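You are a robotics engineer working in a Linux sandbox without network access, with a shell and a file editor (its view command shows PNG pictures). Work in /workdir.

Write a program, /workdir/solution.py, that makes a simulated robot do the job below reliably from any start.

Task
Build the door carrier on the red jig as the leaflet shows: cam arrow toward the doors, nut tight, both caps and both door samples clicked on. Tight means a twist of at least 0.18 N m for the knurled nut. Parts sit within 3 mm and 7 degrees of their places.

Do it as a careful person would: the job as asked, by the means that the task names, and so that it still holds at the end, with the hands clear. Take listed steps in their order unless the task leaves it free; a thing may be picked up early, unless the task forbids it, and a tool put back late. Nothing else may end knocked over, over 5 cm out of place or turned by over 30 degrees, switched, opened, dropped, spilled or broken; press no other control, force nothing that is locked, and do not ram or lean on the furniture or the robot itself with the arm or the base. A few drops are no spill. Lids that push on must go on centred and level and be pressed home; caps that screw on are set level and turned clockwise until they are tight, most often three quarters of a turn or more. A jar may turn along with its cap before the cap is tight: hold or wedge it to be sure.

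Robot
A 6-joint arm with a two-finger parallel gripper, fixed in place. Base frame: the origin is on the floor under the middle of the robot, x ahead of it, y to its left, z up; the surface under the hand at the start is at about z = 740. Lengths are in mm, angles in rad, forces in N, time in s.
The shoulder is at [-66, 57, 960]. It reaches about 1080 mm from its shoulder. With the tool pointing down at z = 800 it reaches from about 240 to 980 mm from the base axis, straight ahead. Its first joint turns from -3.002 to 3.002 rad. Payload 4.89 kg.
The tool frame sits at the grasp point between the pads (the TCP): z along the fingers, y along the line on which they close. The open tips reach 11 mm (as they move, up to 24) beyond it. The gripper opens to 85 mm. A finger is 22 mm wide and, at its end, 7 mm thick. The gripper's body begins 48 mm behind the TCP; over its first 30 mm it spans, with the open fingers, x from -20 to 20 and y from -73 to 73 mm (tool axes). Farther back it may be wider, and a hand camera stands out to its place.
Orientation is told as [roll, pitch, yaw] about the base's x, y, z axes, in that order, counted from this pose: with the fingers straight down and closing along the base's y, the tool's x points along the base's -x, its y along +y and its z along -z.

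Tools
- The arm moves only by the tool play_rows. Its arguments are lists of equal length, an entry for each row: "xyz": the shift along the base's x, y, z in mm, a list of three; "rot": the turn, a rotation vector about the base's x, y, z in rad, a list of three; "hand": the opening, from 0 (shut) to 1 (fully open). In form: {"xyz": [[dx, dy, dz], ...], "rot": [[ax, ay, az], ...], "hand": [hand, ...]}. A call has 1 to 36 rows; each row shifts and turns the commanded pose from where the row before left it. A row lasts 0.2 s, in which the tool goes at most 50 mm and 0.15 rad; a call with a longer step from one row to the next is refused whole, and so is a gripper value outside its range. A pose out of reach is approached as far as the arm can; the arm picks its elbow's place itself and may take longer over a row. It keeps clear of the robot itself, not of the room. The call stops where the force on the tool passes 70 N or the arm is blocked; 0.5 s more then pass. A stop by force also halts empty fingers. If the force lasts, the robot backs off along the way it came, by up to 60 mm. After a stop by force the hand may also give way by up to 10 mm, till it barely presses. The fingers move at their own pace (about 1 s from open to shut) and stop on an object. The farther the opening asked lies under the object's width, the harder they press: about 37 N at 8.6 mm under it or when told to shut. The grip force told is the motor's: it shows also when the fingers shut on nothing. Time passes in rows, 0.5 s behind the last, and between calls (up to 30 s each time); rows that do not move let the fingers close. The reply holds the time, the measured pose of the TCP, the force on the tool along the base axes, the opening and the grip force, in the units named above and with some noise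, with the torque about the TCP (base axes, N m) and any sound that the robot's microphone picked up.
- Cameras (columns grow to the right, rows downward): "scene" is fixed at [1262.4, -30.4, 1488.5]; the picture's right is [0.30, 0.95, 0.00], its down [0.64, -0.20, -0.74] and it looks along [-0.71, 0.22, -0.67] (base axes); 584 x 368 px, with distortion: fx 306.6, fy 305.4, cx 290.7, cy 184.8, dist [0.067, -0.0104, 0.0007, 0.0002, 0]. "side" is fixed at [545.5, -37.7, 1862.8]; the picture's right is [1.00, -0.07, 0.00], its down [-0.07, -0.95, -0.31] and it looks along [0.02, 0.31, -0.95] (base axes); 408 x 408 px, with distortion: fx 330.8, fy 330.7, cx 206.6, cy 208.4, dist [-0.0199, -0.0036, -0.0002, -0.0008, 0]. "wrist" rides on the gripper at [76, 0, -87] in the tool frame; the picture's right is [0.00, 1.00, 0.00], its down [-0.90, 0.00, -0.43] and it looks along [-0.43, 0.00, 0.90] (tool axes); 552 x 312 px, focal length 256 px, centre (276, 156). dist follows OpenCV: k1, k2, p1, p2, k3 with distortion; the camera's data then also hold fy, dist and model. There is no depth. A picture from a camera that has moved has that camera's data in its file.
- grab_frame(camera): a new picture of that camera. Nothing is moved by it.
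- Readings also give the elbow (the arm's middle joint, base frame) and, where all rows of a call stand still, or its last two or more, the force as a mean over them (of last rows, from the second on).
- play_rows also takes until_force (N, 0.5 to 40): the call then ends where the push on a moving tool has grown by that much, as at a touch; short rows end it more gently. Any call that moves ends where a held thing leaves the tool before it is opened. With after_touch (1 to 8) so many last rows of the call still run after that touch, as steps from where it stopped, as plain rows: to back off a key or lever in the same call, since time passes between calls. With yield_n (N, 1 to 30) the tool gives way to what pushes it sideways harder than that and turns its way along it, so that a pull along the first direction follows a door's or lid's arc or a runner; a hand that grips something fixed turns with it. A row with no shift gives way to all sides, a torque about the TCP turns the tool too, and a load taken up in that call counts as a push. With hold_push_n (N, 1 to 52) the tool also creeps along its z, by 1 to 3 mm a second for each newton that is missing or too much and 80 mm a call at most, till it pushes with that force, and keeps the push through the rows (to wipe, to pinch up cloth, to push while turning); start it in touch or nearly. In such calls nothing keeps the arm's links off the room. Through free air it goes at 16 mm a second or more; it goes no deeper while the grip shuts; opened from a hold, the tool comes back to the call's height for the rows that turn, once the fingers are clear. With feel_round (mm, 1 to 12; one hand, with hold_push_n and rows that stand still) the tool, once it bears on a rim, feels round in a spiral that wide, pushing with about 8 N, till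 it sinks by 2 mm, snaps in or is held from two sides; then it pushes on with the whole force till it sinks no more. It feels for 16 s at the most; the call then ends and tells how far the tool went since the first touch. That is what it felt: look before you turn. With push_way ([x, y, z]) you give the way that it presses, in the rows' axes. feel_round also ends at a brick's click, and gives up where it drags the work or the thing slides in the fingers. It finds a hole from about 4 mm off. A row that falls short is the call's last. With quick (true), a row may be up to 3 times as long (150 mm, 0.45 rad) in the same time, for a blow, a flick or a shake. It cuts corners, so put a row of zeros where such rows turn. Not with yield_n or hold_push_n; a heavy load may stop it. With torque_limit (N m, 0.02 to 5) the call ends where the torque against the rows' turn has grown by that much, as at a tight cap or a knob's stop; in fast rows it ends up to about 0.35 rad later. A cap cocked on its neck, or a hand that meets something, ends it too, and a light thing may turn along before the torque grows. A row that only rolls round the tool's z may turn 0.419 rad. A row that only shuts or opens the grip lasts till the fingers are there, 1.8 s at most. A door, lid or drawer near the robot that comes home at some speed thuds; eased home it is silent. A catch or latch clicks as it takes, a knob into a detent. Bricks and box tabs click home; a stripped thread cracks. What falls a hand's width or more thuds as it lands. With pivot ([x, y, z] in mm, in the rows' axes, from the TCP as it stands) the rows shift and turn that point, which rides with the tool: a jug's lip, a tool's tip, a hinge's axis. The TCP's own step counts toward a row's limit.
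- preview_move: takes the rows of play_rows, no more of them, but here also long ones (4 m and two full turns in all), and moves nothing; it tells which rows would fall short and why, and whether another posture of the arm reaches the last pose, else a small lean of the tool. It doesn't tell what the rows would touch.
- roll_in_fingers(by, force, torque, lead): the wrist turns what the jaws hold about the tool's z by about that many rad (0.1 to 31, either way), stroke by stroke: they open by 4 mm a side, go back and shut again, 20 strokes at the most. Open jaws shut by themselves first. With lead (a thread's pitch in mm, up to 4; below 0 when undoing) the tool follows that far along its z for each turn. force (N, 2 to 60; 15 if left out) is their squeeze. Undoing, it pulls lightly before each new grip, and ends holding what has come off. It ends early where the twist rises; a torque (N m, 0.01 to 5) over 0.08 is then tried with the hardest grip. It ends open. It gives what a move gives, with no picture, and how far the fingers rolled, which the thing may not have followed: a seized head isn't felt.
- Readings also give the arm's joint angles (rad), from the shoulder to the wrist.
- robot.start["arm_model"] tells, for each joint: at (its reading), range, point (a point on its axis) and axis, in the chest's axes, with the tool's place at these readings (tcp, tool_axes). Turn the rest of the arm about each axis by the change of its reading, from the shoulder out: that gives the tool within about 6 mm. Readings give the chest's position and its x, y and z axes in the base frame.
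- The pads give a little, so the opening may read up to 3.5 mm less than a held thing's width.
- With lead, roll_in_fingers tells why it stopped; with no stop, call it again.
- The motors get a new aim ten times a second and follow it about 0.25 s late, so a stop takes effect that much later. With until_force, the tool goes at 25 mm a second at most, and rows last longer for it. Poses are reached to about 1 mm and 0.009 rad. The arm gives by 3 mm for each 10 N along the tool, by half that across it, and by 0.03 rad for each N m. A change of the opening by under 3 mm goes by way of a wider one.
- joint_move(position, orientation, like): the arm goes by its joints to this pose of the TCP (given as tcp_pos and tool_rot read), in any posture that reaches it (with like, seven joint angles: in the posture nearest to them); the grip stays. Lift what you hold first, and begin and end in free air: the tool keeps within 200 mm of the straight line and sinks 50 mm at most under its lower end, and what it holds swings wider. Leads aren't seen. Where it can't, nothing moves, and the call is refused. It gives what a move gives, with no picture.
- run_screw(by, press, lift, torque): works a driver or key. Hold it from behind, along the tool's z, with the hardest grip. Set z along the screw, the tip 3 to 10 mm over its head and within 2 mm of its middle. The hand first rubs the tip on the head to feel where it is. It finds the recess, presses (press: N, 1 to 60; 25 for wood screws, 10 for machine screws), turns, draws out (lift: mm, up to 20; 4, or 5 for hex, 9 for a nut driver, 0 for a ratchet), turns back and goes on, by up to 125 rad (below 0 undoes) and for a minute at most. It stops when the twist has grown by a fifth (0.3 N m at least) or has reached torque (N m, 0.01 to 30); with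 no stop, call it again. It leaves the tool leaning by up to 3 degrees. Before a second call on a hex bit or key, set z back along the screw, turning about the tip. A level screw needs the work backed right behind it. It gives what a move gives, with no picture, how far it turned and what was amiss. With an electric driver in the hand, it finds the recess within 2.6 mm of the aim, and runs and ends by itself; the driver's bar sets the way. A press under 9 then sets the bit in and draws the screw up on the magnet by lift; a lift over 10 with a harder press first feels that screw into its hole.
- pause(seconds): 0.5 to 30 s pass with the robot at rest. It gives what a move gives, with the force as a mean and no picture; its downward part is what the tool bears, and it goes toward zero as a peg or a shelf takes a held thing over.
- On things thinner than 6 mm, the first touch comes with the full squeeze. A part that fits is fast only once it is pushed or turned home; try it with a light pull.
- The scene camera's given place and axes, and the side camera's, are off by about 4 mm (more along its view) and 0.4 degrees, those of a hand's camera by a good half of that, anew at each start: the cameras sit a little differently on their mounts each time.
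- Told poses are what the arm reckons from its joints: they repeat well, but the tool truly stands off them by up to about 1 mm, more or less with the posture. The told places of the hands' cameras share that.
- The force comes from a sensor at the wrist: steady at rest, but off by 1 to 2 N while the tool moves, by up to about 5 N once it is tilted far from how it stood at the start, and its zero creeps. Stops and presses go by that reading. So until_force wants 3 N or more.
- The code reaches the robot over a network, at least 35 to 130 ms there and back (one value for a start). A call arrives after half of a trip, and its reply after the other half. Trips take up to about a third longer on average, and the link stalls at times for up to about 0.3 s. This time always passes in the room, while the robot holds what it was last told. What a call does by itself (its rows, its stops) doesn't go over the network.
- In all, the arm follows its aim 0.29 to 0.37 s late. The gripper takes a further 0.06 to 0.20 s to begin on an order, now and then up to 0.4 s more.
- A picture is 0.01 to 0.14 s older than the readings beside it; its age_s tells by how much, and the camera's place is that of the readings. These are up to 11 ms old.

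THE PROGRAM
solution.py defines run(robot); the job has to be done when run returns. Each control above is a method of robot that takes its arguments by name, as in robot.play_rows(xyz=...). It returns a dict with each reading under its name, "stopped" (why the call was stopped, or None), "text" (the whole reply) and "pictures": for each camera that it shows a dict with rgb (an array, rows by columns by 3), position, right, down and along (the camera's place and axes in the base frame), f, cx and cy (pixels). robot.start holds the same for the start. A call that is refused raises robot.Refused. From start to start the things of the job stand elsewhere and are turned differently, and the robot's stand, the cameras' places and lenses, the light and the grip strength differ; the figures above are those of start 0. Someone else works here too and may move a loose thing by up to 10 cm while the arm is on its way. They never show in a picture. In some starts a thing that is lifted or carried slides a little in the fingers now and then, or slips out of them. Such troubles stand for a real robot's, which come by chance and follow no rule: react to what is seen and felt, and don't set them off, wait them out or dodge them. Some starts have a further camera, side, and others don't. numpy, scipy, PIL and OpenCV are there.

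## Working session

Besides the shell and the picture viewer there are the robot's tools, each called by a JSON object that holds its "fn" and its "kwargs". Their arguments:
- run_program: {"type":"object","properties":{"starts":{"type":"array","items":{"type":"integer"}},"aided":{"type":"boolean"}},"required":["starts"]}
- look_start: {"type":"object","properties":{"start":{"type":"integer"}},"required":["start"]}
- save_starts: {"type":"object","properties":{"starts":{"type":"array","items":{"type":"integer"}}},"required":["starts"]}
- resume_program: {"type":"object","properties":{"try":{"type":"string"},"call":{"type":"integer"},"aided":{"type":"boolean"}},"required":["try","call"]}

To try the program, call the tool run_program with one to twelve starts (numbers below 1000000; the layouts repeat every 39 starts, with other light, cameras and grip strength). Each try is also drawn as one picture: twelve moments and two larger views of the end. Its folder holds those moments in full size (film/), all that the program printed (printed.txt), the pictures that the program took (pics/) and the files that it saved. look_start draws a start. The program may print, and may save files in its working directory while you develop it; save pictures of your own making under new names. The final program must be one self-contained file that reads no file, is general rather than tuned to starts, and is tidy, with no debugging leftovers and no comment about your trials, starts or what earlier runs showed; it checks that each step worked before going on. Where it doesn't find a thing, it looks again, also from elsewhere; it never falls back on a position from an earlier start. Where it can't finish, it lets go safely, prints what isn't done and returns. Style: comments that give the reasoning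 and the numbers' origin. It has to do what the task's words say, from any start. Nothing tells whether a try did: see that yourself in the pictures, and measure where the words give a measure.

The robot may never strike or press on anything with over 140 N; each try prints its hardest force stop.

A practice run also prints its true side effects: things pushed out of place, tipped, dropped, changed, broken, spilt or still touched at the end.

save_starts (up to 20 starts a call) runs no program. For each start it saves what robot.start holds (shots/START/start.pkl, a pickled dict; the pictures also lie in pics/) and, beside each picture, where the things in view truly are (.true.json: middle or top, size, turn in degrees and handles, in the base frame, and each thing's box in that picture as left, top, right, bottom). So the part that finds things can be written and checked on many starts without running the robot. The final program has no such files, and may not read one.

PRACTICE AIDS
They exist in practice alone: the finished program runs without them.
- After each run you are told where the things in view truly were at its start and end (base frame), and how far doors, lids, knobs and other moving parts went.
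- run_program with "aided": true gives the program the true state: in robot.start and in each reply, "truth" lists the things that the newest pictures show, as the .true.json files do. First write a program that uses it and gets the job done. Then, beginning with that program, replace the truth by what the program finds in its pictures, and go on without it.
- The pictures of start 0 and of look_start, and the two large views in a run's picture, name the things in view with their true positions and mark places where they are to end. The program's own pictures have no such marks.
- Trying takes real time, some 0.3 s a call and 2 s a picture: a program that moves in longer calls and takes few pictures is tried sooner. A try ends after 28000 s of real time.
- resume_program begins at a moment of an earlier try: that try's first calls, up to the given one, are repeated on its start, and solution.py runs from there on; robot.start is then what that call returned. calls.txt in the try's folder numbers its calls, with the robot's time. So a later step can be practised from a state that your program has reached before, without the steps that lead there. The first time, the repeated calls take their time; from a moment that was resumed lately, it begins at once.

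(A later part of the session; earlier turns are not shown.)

```bash
cd /workdir; cat src/h_steps.py src/i_job.py
```

```text
# ======================================================================================
# The leaflet's steps
# ======================================================================================

class Step:
    """One part to put on.

    base: the step whose part carries the seat; place: the seat in that part's frame;
    entry: how far before the seat the part first meets something; along: the way it goes in;
    floor: the height on the part below which fingers would meet what lies round the seat.
    """

    def __init__(self, kind, name, base=None, place=None, entry=0.0, floor=-np.inf, along=-Z):
        self.kind, self.name, self.base, self.place = kind, name, base, place
        self.entry, self.floor, self.along = entry, floor, along
        self.on_jig = base.on_jig @ place if base else np.eye(4)
        self.part = None  # the thing, once it is on

    def seat(self):
        return self.base.part.T @ self.place

    def way(self):
        return self.seat()[:3, :3] @ self.along


def leaflet_steps(jig):
    """The parts in the leaflet's order. Heights follow from the stack of parts under each."""
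    def pair(kind, base, place, **more):
        return {side: Step(kind.format(word), f"{word} {kind.split()[-1]}", base[side], place(side), **more)
                for side, word in SIDES.items()}

    stand = Step("jig", "jig")
    stand.part = jig
    on_jig = dict.fromkeys(SIDES, stand)
    arms = pair("arm", on_jig, arm_seat, entry=17)
    dampers = pair("damper", on_jig, lambda side: flat(33 * side, 44.7, 100, rad(90 - 90 * side)), entry=9, floor=9.4)
    cam = Step("cam", "cam", stand, flat(0, 0, 112.8, rad(-90)), entry=26, floor=1)
    nut = Step("nut", "nut", stand, flat(0, 0, 124.8), entry=14, floor=2)
    bushes = pair("bush", arms, lambda side: flat(182, 0, -9.5), entry=46, floor=1)
    holders = pair("{} holder", arms, lambda side: flat(182, 0, -1.5, rad(-90 * side)), entry=38, floor=3)
    caps = pair("cap", arms, lambda side: flat(182, 0, 26.8), entry=10, floor=1)
    doors = pair("door", holders, lambda side: flat(85.7, 0, -74.6, rad(90)), entry=27, along=Y)
    return [*arms.values(), *dampers.values(), cam, nut, *bushes.values(), *holders.values(), *caps.values(), *doors.values()]


# ======================================================================================
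# Doing the job
# ======================================================================================

class Job:
    ATTEMPTS = 8  # for each step

    def __init__(self, robot):
        self.world = World(Kinematics(robot.start))
        self.hand = Hand(robot, self.world)
        self.scout, self.planner = Scout(self.hand), Planner(self.hand)
        self.steps = []
        self.grasp = None  # how the held part was meant to be gripped

    @property
    def to_do(self):
        return [step for step in self.steps if not step.part]

    # ---- taking a part up and laying it down

    def pick(self, plan):
        world, hand, thing, grasp, visit = self.world, self.hand, plan.thing, plan.grasp, plan.pick
        thing.T, thing.doubtful = visit.T @ inv(grasp.G), True
        hand.come_down(visit.outside, visit.opening)
        sigma = [2, 2, 0.3, 0, 0, 0.04] if thing.level else [1.5, 1.5, 0.6, 0.02, 0.02, 0.03]
        view = hand.picture()
        seen = refit(world, thing, [view], sigma, pivot=grasp.G[:3, 3])
        if seen.score < 0.35:
            raise Trouble(f"the {thing.kind} is not where it was")
        thing.T, goal = seen.T, seen.T @ grasp.G
        back = visit.outside[:3, 3] - visit.T[:3, 3]
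        hand.settle(shifted(goal, back))
        blocked = hand.touch((goal - hand.T)[:3, 3], 7) and np.linalg.norm((goal - hand.T)[:3, 3]) > 2.5
        if not blocked:
            hand.set_opening(grasp.width - 12)  # past the 8.6 mm that give the full squeeze
        if blocked or not -4.5 < hand.opening - grasp.width < 2:
            thing.shunned.append(goal)
            self.let_go(visit)
            raise Trouble(f"the fingers did not get round the {thing.kind}")
        # Shutting centres the part between the pads. A leaning one may also tip as they touch it.
        closing = hand.T[:3, 1]
        thing.T = shifted(thing.T, closing * (closing @ (hand.T - goal)[:3, 3]))
        sigma = [1, 0.3, 0.3, 0.003, 0.01, 0.02] if thing.level else [1.5, 0.3, 1, 0.01, 0.06, 0.02]
        thing.T = refit(world, thing, [hand.picture()], sigma, axes=hand.T[:3, :3], pivot=grasp.G[:3, 3]).T
        hand.held, hand.grip, hand.width, self.grasp = thing, inv(hand.T) @ thing.T, hand.opening, grasp
        boxes = hand_boxes(hand.opening)
        upward = all(world.clearance(shifted(hand.T, up * Z), boxes, [thing], 1) > 0.5 for up in (15, 35, 60, 90))
        if hand.touch(Z * (25 if upward else 4), 14):
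            self.let_go(visit)
            raise Trouble(f"the {thing.kind} does not come free")
        if not upward:
            hand.line(shifted(hand.aim, back), 10)

    def let_go(self, visit):
        """Open as far as there is room, and back out along the fingers."""
        hand = self.hand
        hand.held = None
        hand.set_opening(visit.opening)
        hand.line(shifted(hand.aim, visit.outside[:3, 3] - visit.T[:3, 3]), 12)

    def lay_down(self, visit=None):
        """Lay the held part on a free spot of the table."""
        hand, planner, thing, G = self.hand, self.planner, self.hand.held, self.grasp.G
        visit = visit or planner.table_visit(thing, G, self.grasp.width, planner.tipping(thing.kind, G)[1] or 0,
                                             planner.free_spots(thing))
        if visit is None:
            raise Trouble(f"there is no room to lay the {thing.kind} down")
        hand.come_down(shifted(visit.T, 15 * Z))
        hand.touch(-17 * Z, 5)
        self.let_go(visit)
        thing.shunned = []

    def put_aside(self, things):
        """Lay one of these parts on a free spot, or else a neighbour that keeps the hand from one.

        Returns whether it could.
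        """
        planner = self.planner
        for thing in itertools.chain(things, (other for t in things for other in planner.blockers(t))):
            plan = planner.by_way_of_table(thing)
            if plan:
                self.pick(plan)
                self.lay_down(plan.place)
                self.scout.views, self.scout.refuted = [], []
                self.scout.find_parts(thing.middle)
                return True
        return False

    def fetch(self, step):
        """Pick up a part for the step, held so that it can go to its seat."""
        for _ in range(5):
            things = self.world.loose(step.kind)
            plans = [plan for plan in (self.planner.direct(thing, step) for thing in things) if plan]
            if plans:
                return self.pick(min(plans, key=lambda p: p.cost + np.linalg.norm((p.place.T - p.pick.T)[:3, 3]) / 200))
            if not self.put_aside(things):
                break
        for thing in self.world.loose(step.kind):
            thing.doubtful = True
        raise Trouble(f"no grip takes the {step.kind} to its seat")

    # ---- room for the work

    def make_room(self):
        """Slide the jig if the next part would not fit in where it stands, and move what would be walled in."""
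        world, hand, jig, steps = self.world, self.hand, self.scout.jig, self.to_do
        shift, start = self.planner.push(steps) or (None, None)
        T = jig.T if shift is None else shifted(jig.T, shift)
        world.reserved = [Thing("jig", T), *[Thing(step.kind, T @ step.on_jig) for step in steps],
                          *[Thing("door", T @ step.on_jig @ pose(-40 * Y)) for step in steps if step.kind == "door"]]
        for _ in range(4) if shift is not None or steps[0].kind == "arm" else ():
            if not self.put_aside([t for t in world.loose() if self.planner.walled_in(t, steps, T)]):
                break
        if shift is None:
            return
        hand.come_down(shifted(start, 50 * Z), PUSH_OPENING)
        if refit(world, jig, [hand.picture()], [1.5, 1.5, 0.3, 0, 0, 0.005]).score < 0.4 or hand.touch(-50 * Z, 7):
            raise Trouble("the jig is not where it was")
        stuck = hand.touch(shift + unit(shift) * (PUSH_GAP + 2), 40)  # it slides at 15 to 25 N; the arm gives by 2 mm
        world.move(jig, shifted(jig.T, (hand.T - start)[:3, 3] * (1, 1, 0) - unit(shift) * PUSH_GAP))
        hand.line(shifted(hand.aim, -unit(shift) * PUSH_GAP), 5)
        self.scout.views = []
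        self.scout.refind(jig)
        if stuck:
            raise Trouble("the jig does not slide")

    # ---- putting a part on

    def check_grip(self, view):
        """Take over the held part's pose from the picture if it has slid in the fingers.

        A slide lets it sink and turn about the line of closing, never rise or move sideways.
        Its bevels shift its edges by up to 2 px as the light changes, so less than 3 px is no slide.
        """
        hand, thing = self.hand, self.hand.held
        how = dict(axes=hand.T[:3, :3], pivot=self.grasp.point)
        best = still = refit(self.world, thing, [view], [0.3, 0.3, 0.3, 0.003, 0.003, 0.003], **how)
        edges = Edges(view, thing.shape, still.T, (), 1)
        for scale in (1, 3) if edges.count else ():
            slid = refit(self.world, thing, [view], scale * np.array([1.2, 0.15, 2, 0.004, 0.06, 0.004]), **how)
            moved = view.project(apply(slid.T, thing.shape.points[edges.index])) - edges.pixels
            centre, gripped = (apply(slid.T, p) - apply(thing.T, p) for p in (thing.shape.centre, self.grasp.point))
            if (np.percentile(np.abs((moved * edges.normal).sum(1)), 95) > 3 and slid.score > 1.12 * best.score
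                    and (centre[2] < -0.5 and np.hypot(*gripped[:2]) < 2 - centre[2] / 2 or slid.score > 1.8 * still.score)):
                best = slid
        if best.score < 0.25:
            raise Trouble(f"the {thing.kind} does not sit in the fingers as it did")
        if best is not still:
            thing.T, hand.grip = best.T, inv(hand.T) @ best.T

    def check_seat(self, step, view, least):
        """Measure the seat in the picture that shows the held part too, so that errors of the arm and
        the camera cancel. Returns whether the seat was there."""
        world, jig, base = self.world, self.scout.jig, step.base.part
        still, nudged_on = (refit(world, jig, [view], sigma, pivot=step.on_jig[:3, 3])
                            for sigma in ([1.2, 1.2, 0.3, 0, 0, 0.002], [3, 3, 0.3, 0, 0, 0.02]))
        seen = nudged_on if nudged_on.count > 150 and nudged_on.score > 1.1 * still.score else still
        if seen.count > 60:
            if seen.score < least:
                return False
            world.move(jig, seen.T)
        if base is not jig:  # an arm has 0.4 mm of play on its pins; a holder swivels by 3 degrees
            seen = refit(world, base, [view], [0.7, 0.7, 0.3, 0, 0, 0.03 if step.kind == "door" else 0.004],
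                         pivot=step.place[:3, 3] * (step.kind != "door"))
            base.T = seen.T
        return seen.score > least - 0.1

    def line_up(self, step):
        """Bring the held part before its seat and measure both. Returns the Visit."""
        hand, least = self.hand, 0.45
        for _ in range(4):
            visit = self.planner.seat_visit(hand.held, step, self.grasp.G, self.grasp.width)
            if visit is None:
                break
            visit.spin = inv(step.seat()) @ visit.seat
            # From 22 mm above, the camera sees the seat past the part. A door comes down before its holder.
            hand.come_down(self.aim_for(step, visit, step.entry + 6, 45 if step.kind == "door" else 16))
            view = hand.picture()
            before = hand.grip
            self.check_grip(view)
            if not self.check_seat(step, view, least):
                hand.rise(220)
                if not self.scout.refresh(self.scout.jig.middle):
                    least = 0.3
                elif self.planner.push([step]):
                    raise Trouble("the jig has been moved to where there is no room")
            elif np.linalg.norm(rotvec(hand.grip @ inv(before))) < rad(4):
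                return visit
        raise Trouble(f"the {step.kind} could not be lined up with its seat")

    def aim_for(self, step, visit, back=0.0, up=0.0):
        """The tool's pose with the held part so far before its seat."""
        return shifted(step.seat() @ visit.spin @ inv(self.hand.grip), up * Z - back * step.way())

    def short(self, step, visit):
        return (self.aim_for(step, visit) - self.hand.T)[:3, 3] @ step.way()

    def holds(self, way):
        """A light pull, 3 mm and so some 6 N: whether the part is fast."""
        hand, before = self.hand, self.hand.force
        hand.line(shifted(hand.aim, -3 * way), 1)
        pull = (hand.force - before) @ way
        hand.line(shifted(hand.aim, 3 * way), 1)
        return pull > 3.5

    def insert(self, step, visit):
        """Slide the lined-up part home, feeling round where it catches. Returns whether it got there.

        Caps and doors click at 3 N, and the jig slides at 12 N or more, hence the light pushes.
        """
        hand, way, clicks = self.hand, step.way(), step.kind in ("cap", "door")
        rest = 8.5 if step.kind == "nut" else 0.0  # where the nut meets its thread
        start = self.aim_for(step, visit, step.entry + 4)
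        if hand.line(start, 5, until_force=7):
            return False
        hand.settle(start)
        hand.heard = ""
        hand.touch(way * (step.entry + 7), 7)
        for reach in (3, 5):
            if self.short(step, visit) > rest + (2 if clicks else 4) and "snap" not in hand.heard:
                hand.play([hand.aim] * 2, hold_push_n=8 if step.kind == "door" else 10, feel_round=reach, push_way=way.tolist())
        if clicks and "snap" not in hand.heard and self.short(step, visit) < 5:
            hand.touch(way * 4, 11)
            return "snap" in hand.heard or self.holds(way)
        return self.short(step, visit) < rest + 4 or clicks and "snap" in hand.heard

    def tighten(self, step, visit):
        """Run the nut down its 1.5 mm thread until the twist is 0.25 N m, well over the 0.18 asked."""
        hand, nut = self.hand, self.hand.held
        if lean_of(hand.T) > rad(3) or np.hypot(*hand.grip[:2, 3]) > 1.5:  # the wrist must roll about the stud
            height = self.short(step, visit)
            self.let_go(visit)
            G = Grasp("nut", DOWN, self.grasp.width, 7.5 * Z, 5).G
            visit = self.planner.seat_visit(nut, step, G, self.grasp.width)
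            if visit is None:
                raise Trouble("the hand cannot get over the stud")
            visit.spin, hand.grip = inv(step.seat()) @ visit.seat, inv(G)
            hand.come_down(self.aim_for(step, visit, height + 30), visit.opening)
            if not self.check_seat(step, hand.picture(), 0.35):
                raise Trouble("the jig is not where it was")
            hand.settle(self.aim_for(step, visit, height + 30))
            hand.touch(-30 * Z, 7)
        hand.held, tight = None, False
        for _ in range(5):  # a call makes 2.5 of the 6 turns
            if not tight:
                stopped = hand.call("roll_in_fingers", by=31, force=15, torque=0.25, lead=1.5)["stopped"]
                tight = "rose to the torque" in (stopped or "")
        self.let_go(visit)
        if not tight:
            raise Trouble("the nut did not run down tight")

    def seated(self, step, thing, views):
        """Whether the views show the part in its seat, well within the 3 mm and 7 degrees allowed."""
        seat = thing.T = step.seat()
        seen = refit(self.world, thing, views, [1, 1, 0.5, 0.005, 0.005, 0.02], pivot=(0, 0, 0))
        good = seen.score > 0.3 and alike(thing.kind, seen.T, seat, 2.8, rad(5))
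        if good:
            thing.T = pose((*seen.T[:2, 3], seat[2, 3]), Z * yaw_of(seen.T))
        return good

    def put_on(self, step):
        hand = self.hand
        self.make_room()
        self.fetch(step)
        thing = hand.held
        for _ in range(3):
            visit = self.line_up(step)
            if self.insert(step, visit):
                break
            if hand.line(self.aim_for(step, visit, step.entry + 8), 3, until_force=12):
                self.let_go(visit)
                raise Trouble(f"the {step.kind} is stuck short of its seat")
        else:
            raise Trouble(f"the {step.kind} does not go in")
        if step.kind == "nut":
            self.tighten(step, visit)
        else:
            self.let_go(visit)
        views = [hand.picture()]
        for _ in range(3):
            if self.seated(step, thing, views[-1:]):
                step.part, thing.built, thing.doubtful = thing, True, False
                return
            views += [view for view in [hand.look_at(thing.middle, 170, rad(30), None, thing, views)] if view]
            self.check_seat(step, views[-1], 0.3)
        raise Trouble(f"the {step.kind} is not seen in its seat")

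    # ---- the whole

    def take_stock(self):
        """After a trouble: get clear, free the hand, and find what has moved or fallen."""
        hand, place = self.hand, self.hand.T[:3, 3]
        hand.rise(200)
        self.scout.refresh(place)
        if hand.held:
            self.lay_down()
        self.scout.find_parts(place)

    def attempt(self, name, work):
        """Do a piece of work, taking stock and starting it anew after each trouble."""
        for attempt in range(self.ATTEMPTS):
            try:
                if attempt:
                    self.take_stock()
                return work()
            except Trouble as trouble:
                print(f"{name}: {trouble}")
        raise Trouble(f"the {name} did not work out in {self.ATTEMPTS} attempts")

    def build(self):
        for step in self.to_do:
            self.attempt(step.name, lambda: self.put_on(step))
            print(f"{step.name}: on")

    def run(self):
        self.scout.survey()
        self.steps = leaflet_steps(self.scout.jig)
        self.attempt("search for the parts", lambda: self.scout.find_parts(self.scout.jig.middle))
        self.build()

    def stand_clear(self):
        hand = self.hand
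        if hand.held:
            try:
                self.lay_down()
            except Trouble:
                hand.touch(Z * (self.world.table - hand.aim[2, 3]), 5)
                hand.held = None
                hand.set_opening(hand.opening + 10)
        hand.rise(330)


def run(robot):
    job = Job(robot)
    try:
        job.run()
    except Trouble as trouble:
        print(f"Giving up: {trouble}. Not done: {', '.join(step.name for step in job.to_do) or 'everything'}.")
    else:
        print("The door carrier is built.")
    job.stand_clear()
```

```bash
cd /workdir; cat src/d_motion.py
```

```text
# ======================================================================================
# The arm: what it reaches, what stands in its way, and moving it
# ======================================================================================

DOWN = np.diag([-1.0, 1.0, -1.0])  # the tool's axes at roll = pitch = yaw = 0
FARTHEST = 1090.0  # mm from the first joint at which a hand that leans by 60 degrees still grips


class Trouble(Exception):
    """A step did not work out; whoever catches this looks again and retries, or gives up."""


class Kinematics:
    """Closed-form joint angles of this six-joint arm, in the elbow-up posture it starts in."""

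    def __init__(self, start):
        model = start["arm_model"]
        p, axis = np.array(model["point"]), np.array(model["axis"])
        self.foot = np.array(start["chest position"]) + p[0]
        self.upper, self.fore = (np.linalg.norm(np.cross(b - a, axis[1])) for a, b in ((p[1], p[3]), (p[3], p[4])))
        self.offset = (p[5] - p[0]) @ axis[1]
        self.link = (p[5] - p[6]) @ axis[5]
        self.hand = (np.array(model["tcp"]) - p[5]) @ axis[6]

    def solve(self, T):
        """(reach to spare in mm, turn of the first joint, of the last, points along the wrist)."""
        wrist = T[:3, 3] - self.hand * T[:3, 2] - self.foot
        r = np.hypot(*wrist[:2])
        first = np.arctan2(wrist[1], wrist[0]) - np.arcsin(min(1.0, self.offset / r))
        out, side = np.array([np.cos(first), np.sin(first), 0]), np.array([-np.sin(first), np.cos(first), 0])
        link = unit(np.cross(T[:3, 2], side))
        bend = wrist - self.link * link
        span = np.hypot(bend @ out, bend[2])
        last = np.arctan2(T[:3, 0] @ np.cross(link, T[:3, 2]), -T[:3, 0] @ link)
        # Stay off a stretched or folded elbow, the wrist's singular pose and the last joint's end.
        spare = min(self.upper + self.fore - 6 - span, bend @ out - 200,
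                    300 * (0.9 - abs(T[:3, 2] @ side)), 300 * (2.97 - abs(last)))
        end = bend - self.offset * side
        lift = np.arctan2(bend[2], bend @ out) + np.arccos(min(1.0, span / (self.upper + self.fore)))
        elbow = self.upper * (np.cos(lift) * out + np.sin(lift) * Z)
        return spare, first, last, self.foot + np.array([wrist, bend, *np.linspace(end, elbow, 5)[:4]])

    def reaches(self, T, spare=0.0):
        return self.solve(T)[0] >= spare

    def lean_and_spin(self, T):
        """The tool's lean from straight down, and its yaw counted as the joints wind it up."""
        lean = turn_between(-Z, T[:3, 2])
        spin = yaw_of(pose(turn=-lean)[:3, :3] @ T[:3, :3] @ DOWN)
        _, first, last, _ = self.solve(T)
        return np.r_[lean, first - last + wrap(spin - first + last)]

    def between(self, A, B, step=45.0, turn=0.14):
        """Poses along the straight way from A to B that do not wind the last joint past its end."""
        a, b = self.lean_and_spin(A), self.lean_and_spin(B)
        n = int(max(np.linalg.norm(B[:3, 3] - A[:3, 3]) / step,
                    (np.linalg.norm(b[:3] - a[:3]) + abs(b[3] - a[3])) / turn)) + 1
        poses = []
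        for t in np.arange(1, n + 1) / n:
            c = a + t * (b - a)
            poses.append(pose(A[:3, 3] + t * (B[:3, 3] - A[:3, 3]),
                              (pose(turn=c[:3]) @ flat(0, 0, 0, c[3]))[:3, :3] @ DOWN))
        return poses


class Thing:
    def __init__(self, kind, T):
        self.kind, self.shape, self.T = kind, SHAPES[kind], T
        self.built = False  # whether it sits in its place on the jig
        self.level = True  # whether it rests on a level face, rather than leaning on something
        self.doubtful = False  # whether it may have moved since it was measured
        self.shunned = []  # tool poses from which gripping it failed
        self._skin_pose = self._skin = None

    @property
    def middle(self):
        return apply(self.T, self.shape.middle)

    @property
    def skin(self):
        """The shape's skin where the thing stands, the highest point first."""
        if self._skin_pose is not self.T:
            points = apply(self.T, self.shape.skin)
            self._skin_pose, self._skin = self.T, points[np.argsort(-points[:, 2])]
        return self._skin


class World:
    """The things that have been found, as obstacles and as screens before the camera."""

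    CELL, CORNER, CELLS = 5.0, np.array([-1150.0, -1300.0]), (520, 520)  # a map round the whole reach

    def __init__(self, kinematics):
        self.kinematics = kinematics
        self.table = 740.0
        self.things = []
        self.reserved = []  # things as they will stand later; nothing is laid down there
        self.top = np.full(self.CELLS, 1e3, np.float32)  # mm inside the table's outline
        self.room = np.full(self.CELLS, 1e3, np.float32)  # mm from where a wall may stand

    def cells(self, points):
        index = np.clip(np.rint((points[..., :2] - self.CORNER) / self.CELL).astype(int), 0, self.CELLS[0] - 1)
        return index[..., 0], index[..., 1]

    def set_outline(self, points):
        """Walls may stand right at the table's edges, except on the robot's side."""
        def inside(points):
            hull = cv2.convexHull(np.transpose(self.cells(points)[::-1]).astype(np.int32))
            filled = cv2.fillConvexPoly(np.zeros(self.CELLS, np.uint8), hull, 1)
            return self.CELL * (cv2.distanceTransform(filled, cv2.DIST_L2, 5)
                                - cv2.distanceTransform(1 - filled, cv2.DIST_L2, 5))
        self.top = inside(points)
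        self.room = inside(np.r_[points[:, :2], circle(380, *self.kinematics.foot[:2])]) + 25

    def wall_near(self, points):
        """After a bump: if one of the hand's points is near the table's edge, a wall stands right there."""
        room = self.room[self.cells(points)]
        if room.min() < 90:
            i, j = self.cells(points[room.argmin()])
            apart = self.CELL * np.hypot(*(np.indices(self.CELLS) - np.reshape((i, j), (2, 1, 1))))
            self.room = self.room - (room.min() + 15) * np.exp(-(apart / 400) ** 2)

    def heights(self, margins, but=(), also=()):
        """For each margin, a map of the highest point within that distance."""
        top = np.full(self.CELLS, self.table, np.float32)
        for thing in [*self.things, *also]:
            if thing not in but:
                np.maximum.at(top, self.cells(thing.skin), thing.skin[:, 2])
        return [cv2.dilate(top, disc(margin / self.CELL)) for margin in margins]

    def all(self, *kinds):
        return [t for t in self.things if t.kind in kinds]

    def loose(self, *kinds):
        return [t for t in self.all(*(kinds or PARTS)) if not t.built]

    def riders(self, carrier):
        """What moves along with the jig or a board."""
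        normals, offsets = carrier.shape.faces[0]
        return [t for t in self.all(*PARTS) if (carrier.kind == "jig" if t.built else
                8 < t.shape.lowest(t.T) - self.table < 40
                and (normals[:-2] @ apply(inv(carrier.T), t.middle) < offsets[:-2]).all())]

    def move(self, carrier, T):
        for rider in self.riders(carrier):
            rider.T = T @ inv(carrier.T) @ rider.T
        carrier.T = T

    def screens(self, *but):
        return [(t.shape, t.T) for t in self.things if t not in but]

    def clearance(self, T, boxes, but=(), enough=40.0):
        """The least gap (mm, `enough` at most) between the hand at T, its arm and all else."""
        half = (boxes[:, 1] - boxes[:, 0]) / 2
        centre = boxes.mean(1)
        lowest = (T[2, 3] + centre[:, 0] * T[2, 0] + centre[:, 2] * T[2, 2] - np.abs(centre[:, 1] * T[2, 1])
                  - half @ np.abs(T[2, :3])).min()
        gap = min(enough, lowest - self.table)
        joints = self.kinematics.solve(T)[3]
        spine = np.r_[T[:3, 3] - np.outer([0, 80, 160, 240], T[:3, 2]), joints]
        low, high = boxes[:, 0].min(0), boxes[:, 1].max(0)
        rim = apply(T, [(108, 0, -100), (-60, 0, -100), (0, 74, -50), (0, -74, -50), (0, 0, 20)])
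        tips = np.array([(x, sign * y, boxes[0, 1, 2]) for x in (-11, 11) for y in boxes[0, :, 1] for sign in (-1, 1)])
        gap = min(gap, joints[:, 2].min() - 62 - self.table,
                  self.room[self.cells(rim)].min(), self.room[self.cells(joints[:2])].min() - 62)
        for thing in self.things:
            if thing in but or np.linalg.norm(spine - thing.middle, axis=1).min() > thing.shape.radius + 190:
                continue
            points = thing.skin
            points = points[:np.searchsorted(-points[:, 2], gap - lowest)]
            if not len(points):
                continue
            if points[0, 2] > joints[:, 2].min() - 62 - gap:  # the wrist's bodies are 62 mm round
                gap = min(gap, cdist(joints, points).min() - 62)
            if np.linalg.norm(T[:3, 3] - thing.middle) < thing.shape.radius + 60:  # corners slip between skin points
                gap = min(gap, -thing.shape.depth_inside(apply(inv(thing.T) @ T, tips)).max())
            local = T[:3, :3].T @ (points - T[:3, 3]).T
            local[1] = np.abs(local[1])
            for axis in (1, 0, 2):
                local = local.compress((local[axis] > low[axis] - enough) & (local[axis] < high[axis] + enough), axis=1)
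            if local.size:
                out = np.abs(local[:, None] - centre.T[..., None]) - half.T[..., None]
                gap = min(gap, (np.sqrt((np.maximum(out, 0) ** 2).sum(0)) + np.minimum(out.max(0), 0)).min())
        return gap


class Hand:
    """Sends the rows, keeps track of the commanded pose and knows what the fingers hold."""

    def __init__(self, robot, world):
        self.robot, self.world, self.kinematics = robot, world, world.kinematics
        self.camera = Camera()
        self.held = self.grip = self.width = None  # the thing in the fingers, its pose in the tool frame, its width
        self.heard = ""  # the sounds since this was last emptied
        self._read(robot.start)
        self.aim, self.asked = self.T, min(self.opening, FULL_OPENING)

    def _read(self, reply):
        self.reply = reply
        self.T = pose(reply["tcp_pos"], Rotation.from_euler("xyz", reply["tool_rot"]).as_matrix() @ DOWN)
        self.opening, self.force = reply["opening"], np.array(reply["contact_force"])
        self.heard += str(reply.get("heard") or "")
        if self.held:
            self.held.T = self.T @ self.grip

    def call(self, control, **arguments):
        """One control of the robot after which the commanded pose is known only as measured."""
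        try:
            self._read(getattr(self.robot, control)(**arguments))
        except self.robot.Refused as refusal:
            raise Trouble(f"{control} was refused: {refusal}")
        self.aim = self.T
        if self.held and ("left the tool" in (self.reply["stopped"] or "") or self.opening < self.width - 6):
            dropped, self.held = self.held, None
            self.world.things.remove(dropped)
            raise Trouble(f"the {dropped.kind} slipped out of the fingers")
        return self.reply

    def play(self, poses, opening=None, **manner):
        """Go through the poses, a row each. Returns why the robot stopped early, if it did."""
        if opening is not None:
            self.asked = float(np.clip(opening, 0, FULL_OPENING))
        for k in range(0, len(poses), 36):
            chain = [self.aim, *poses[k:k + 36]]
            self.call("play_rows", xyz=[(b[:3, 3] - a[:3, 3]).tolist() for a, b in zip(chain, chain[1:])],
                      rot=[rotvec(b[:3, :3] @ a[:3, :3].T).tolist() for a, b in zip(chain, chain[1:])],
                      hand=[self.asked / FULL_OPENING] * (len(chain) - 1), **manner)
            if self.reply["stopped"]:
                return self.reply["stopped"]
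            if not set(manner) - {"until_force"} and np.linalg.norm(self.T[:3, 3] - chain[-1][:3, 3]) < 15:
                self.aim = chain[-1]
        return None

    def line(self, T, step=45.0, opening=None, **manner):
        return self.play(self.kinematics.between(self.aim, T, step), opening, **manner)

    def settle(self, goal):
        """Bring the measured pose as near to a close goal as the robot can.

        Its aim moves in whole steps of 1 mm and 0.009 rad, so whole steps are asked for.
        """
        for _ in range(3):
            shift = np.round(goal[:3, 3] - self.T[:3, 3])
            turn = np.round(rotvec(goal[:3, :3] @ self.T[:3, :3].T) / 0.009) * 0.009
            if np.abs(goal[:3, 3] - self.T[:3, 3]).max() < 0.62 and np.abs(rotvec(goal @ inv(self.T))).max() < 0.0055:
                break
            if self.line(nudged(self.aim, np.r_[shift, turn], self.aim[:3, 3], np.eye(3)), 25):
                raise Trouble(f"the hand was stopped: {self.reply['stopped']}")

    def touch(self, shift, force=6.0):
        """Move straight until the push has grown by `force`. Returns whether it did."""
        return bool(self.line(shifted(self.aim, shift), max(2.0, np.linalg.norm(shift) / 30), until_force=force))

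    def set_opening(self, opening):
        self.play([self.aim], opening)

    def rise(self, height):
        """Go straight up to that height over the table, or as near to it as the arm reaches."""
        for z in np.arange(self.world.table + height, self.aim[2, 3], -20):
            above = shifted(self.aim, Z * (z - self.aim[2, 3]))
            if self.kinematics.reaches(above):
                return self.line(above, 30)

    def boxes(self, opening=None):
        """The hand's boxes, and those round the solids of what it holds."""
        boxes = list(hand_boxes(self.opening if opening is None else max(opening, self.opening),
                                self.opening if opening is None else min(opening, self.opening)))
        for solid in self.held.shape.solids if self.held else ():
            p = apply(self.grip, solid.reshape(-1, 3))
            boxes.append([(p[:, 0].min(), -9, p[:, 2].min()), (p[:, 0].max(), np.abs(p[:, 1]).max(), p[:, 2].max())])
        return np.array(boxes)

    def gap(self, T, opening=None, enough=40.0):
        return self.world.clearance(T, self.boxes(opening), [self.held], enough)

    def outside(self, opening):
        """Points on the hand and on what it holds (tool frame), about 12 mm apart."""
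        points = [hand_skin(round(max(opening, self.opening)), round(min(opening, self.opening)))]
        if self.held:
            skin = self.held.shape.skin
            points.append(apply(self.grip, skin[np.unique(np.round(skin / 8), axis=0, return_index=True)[1]]))
        return np.concatenate(points)

    def route(self, goal, opening):
        """Poses along the best of some bowed ways to the goal, each no higher than it must be.

        A way keeps 22 mm clear, and 8 mm near its ends; it leaves and reaches them upright.
        Height costs most with a load, since a thing that falls from low down stays near.
        """
        world, kinematics, start = self.world, self.kinematics, self.aim
        tight, wide, wider = world.heights((9, 24, 75), [self.held])
        wide = np.maximum(wide, world.table + 14)  # a small part may lie where none was seen
        outside = self.outside(opening)
        straight = [start] + kinematics.between(start, goal, 14, 0.07)
        t = np.linspace(0, 1, len(straight))
        across = unit(np.cross(Z, goal[:3, 3] - start[:3, 3] + X * 1e-3))
        length = np.linalg.norm((goal - start)[:2, 3])

        def reached(T):
            inward = unit((kinematics.foot - T[:3, 3]) * (1, 1, 0))
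            near = np.linalg.norm((kinematics.foot - T[:3, 3])[:2]) < 500
            for shift in np.arange(0, 130, 10) * (-1 if near else 1):
                if kinematics.reaches(shifted(T, inward * shift), -3):
                    return shifted(T, inward * shift)

        def room(T):
            wrist = kinematics.solve(T)[3][:2]
            return min(world.room[world.cells(apply(T, outside))].min(), world.room[world.cells(wrist)].min() - 62)

        def least(T):
            from_end = min(np.linalg.norm((T - end)[:2, 3]) for end in (start, goal))
            heights, spare = (tight, 6) if from_end < 45 else (wide, 22)
            points, joints = apply(T, outside), kinematics.solve(T)[3]
            lacking = max((heights[world.cells(points)] + spare - points[:, 2]).max(),
                          (wider[world.cells(joints)] + 66 - joints[:, 2]).max())
            return T[2, 3] + lacking + 1e3 * (room(T) < wall)

        best, wall = None, min(12, room(start) - 5, room(goal) - 5)
        for bow in (0, 60, -60, 130, -130, 220, -220):
            if bow and (abs(bow) > length + 60 and best or best and best[0] < np.hypot(length, 2 * bow) + 60):
                continue
            way = [shifted(T, across * bow * np.sin(np.pi * k)) for T, k in zip(straight, t)]
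            for _ in range(2):  # higher up the reach is shorter
                way = [reached(T) for T in way]
                if any(T is None for T in way):
                    break
                at = np.array([T[:3, 3] for T in way])
                along = np.r_[0, np.cumsum(np.maximum(np.linalg.norm(np.diff(at[:, :2], axis=0), axis=1), 4))]
                z = np.array([least(T) for T in way])
                z = np.maximum(z, [T[2, 3] for T in straight]) if not self.held else z
                z[[0, -1]] = np.maximum(z[[0, -1]], (start[2, 3], goal[2, 3]))
                z = (z - 0.8 * np.maximum(np.abs(along[:, None] - along) - 15, 0)).max(1)
                z = np.minimum(np.maximum.accumulate(z), np.maximum.accumulate(z[::-1])[::-1])
                way = [shifted(T, Z * (height - T[2, 3])) for T, height in zip(way, z)]
            else:
                at = np.array([T[:3, 3] for T in (start, *way, goal)])
                high = (at[1:, 2] - world.table) / 100
                cost = np.linalg.norm(np.diff(at, axis=0), axis=1) @ (1 + high ** 2 if self.held else high ** 0)
                if z.max() < world.table + 520 and (best is None or cost < best[0]):
                    best = cost, way
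        if best is None:
            raise Trouble("no free way for the hand")
        return best[1]

    def go(self, goal, opening=None):
        """Travel through free air, slower with a load. The arm lags, so it rests a row at corners.

        Low down it sinks by 13 mm a row at most: a stop comes 0.3 s late, and at 3.3 N for
        each mm that leaves the 70 N of the robot's own stop under 140 N.
        """
        way = self.route(goal, self.asked if opening is None else opening)
        step = 30 if self.held else 48
        poses = []
        for leg in ([way[0]], way, [goal]):
            last = poses[-1] if poses else self.aim
            if max(np.abs(T - last).max() for T in leg) < 1e-3:
                continue
            fine = [T for a, b in zip([last, *leg], leg) for T in self.kinematics.between(a, b, 6, 0.035)]
            for T, following in zip(fine, fine[1:]):
                if (np.linalg.norm((following - last)[:3, 3]) > step
                        or last[2, 3] - following[2, 3] > 13 and following[2, 3] < self.world.table + 180
                        or np.linalg.norm(rotvec(following @ inv(last))) > 0.145):
                    poses.append(last := T)
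            poses += [fine[-1]] * (1 if leg[-1] is goal else 2)
        if self.play(poses or [goal], opening):
            self.world.wall_near(apply(self.T, self.outside(self.opening)))
            raise Trouble(f"the hand was stopped on its way: {self.reply['stopped']}")

    def come_down(self, goal, opening=None):
        """Go to a pose low among the things, the last 40 mm by feel: one may have been moved there."""
        above = shifted(goal, 40 * Z)
        self.go(above if self.kinematics.reaches(above) else goal, opening)
        if self.line(goal, 5, until_force=10):
            raise Trouble("the hand met something on its way down")

    def picture(self):
        picture = self.robot.grab_frame(camera="wrist")["pictures"]["wrist"]
        return View(picture, self.camera, self.opening)

    def stance(self, target, heading, tilt, distance):
        """The tool pose whose camera looks at the target, `tilt` from straight down."""
        camera = flat(*target, heading) @ pose(turn=-Y * tilt) @ pose(Z * distance, np.array([Y, X, -Z]).T)
        return camera @ inv(HAND_CAMERA)

    def look_at(self, target, distance, tilt=rad(20), heading=None, subject=None, unlike=()):
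        """A picture from the handiest free pose near the wished one that shows the target, or None.

        With `unlike` (earlier views) the line of sight differs from theirs by 25 degrees or more.
        """
        target = np.asarray(target, float)
        now = self.kinematics.lean_and_spin(self.aim)[3]
        heading = now if heading is None else heading
        probes = target + [(0, 0, 0)]
        if subject is not None:
            top = apply(subject.T, subject.shape.corners)
            probes = top[np.linspace(0, len(top) - 1, 16).astype(int)]
        screens = self.world.screens(subject, self.held)
        options = []
        for turn, t, far in itertools.product(rad(np.arange(-180, 180, 22.5)), rad([0, 12, 25, 38, 50, 62]),
                                              (1.0, 1.2, 1.5, 1.9)):
            options.append((abs(turn) * 0.5 + abs(t - tilt) * 2 + (far - 1) * 2.5, heading + turn, t, far * distance))
        best = None
        for cost, *how in sorted(options):
            if best is not None and cost > best[0]:
                break
            T = self.stance(target, *how)
            eye = apply(T, HAND_CAMERA[:3, 3])
            if any(unit(eye - target) @ unit(v.eye - target) > np.cos(rad(25)) for v in unlike):
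                continue
            if not self.kinematics.reaches(T, 5) or self.gap(T, enough=19) < 18:
                continue
            cost += 6 * np.any([shape.hides(at, eye, probes) for shape, at in screens] or [[False]], axis=0).mean()
            if best is None or cost < best[0]:
                best = cost, T
        if best is not None:
            self.go(best[1])
            return self.picture()
```

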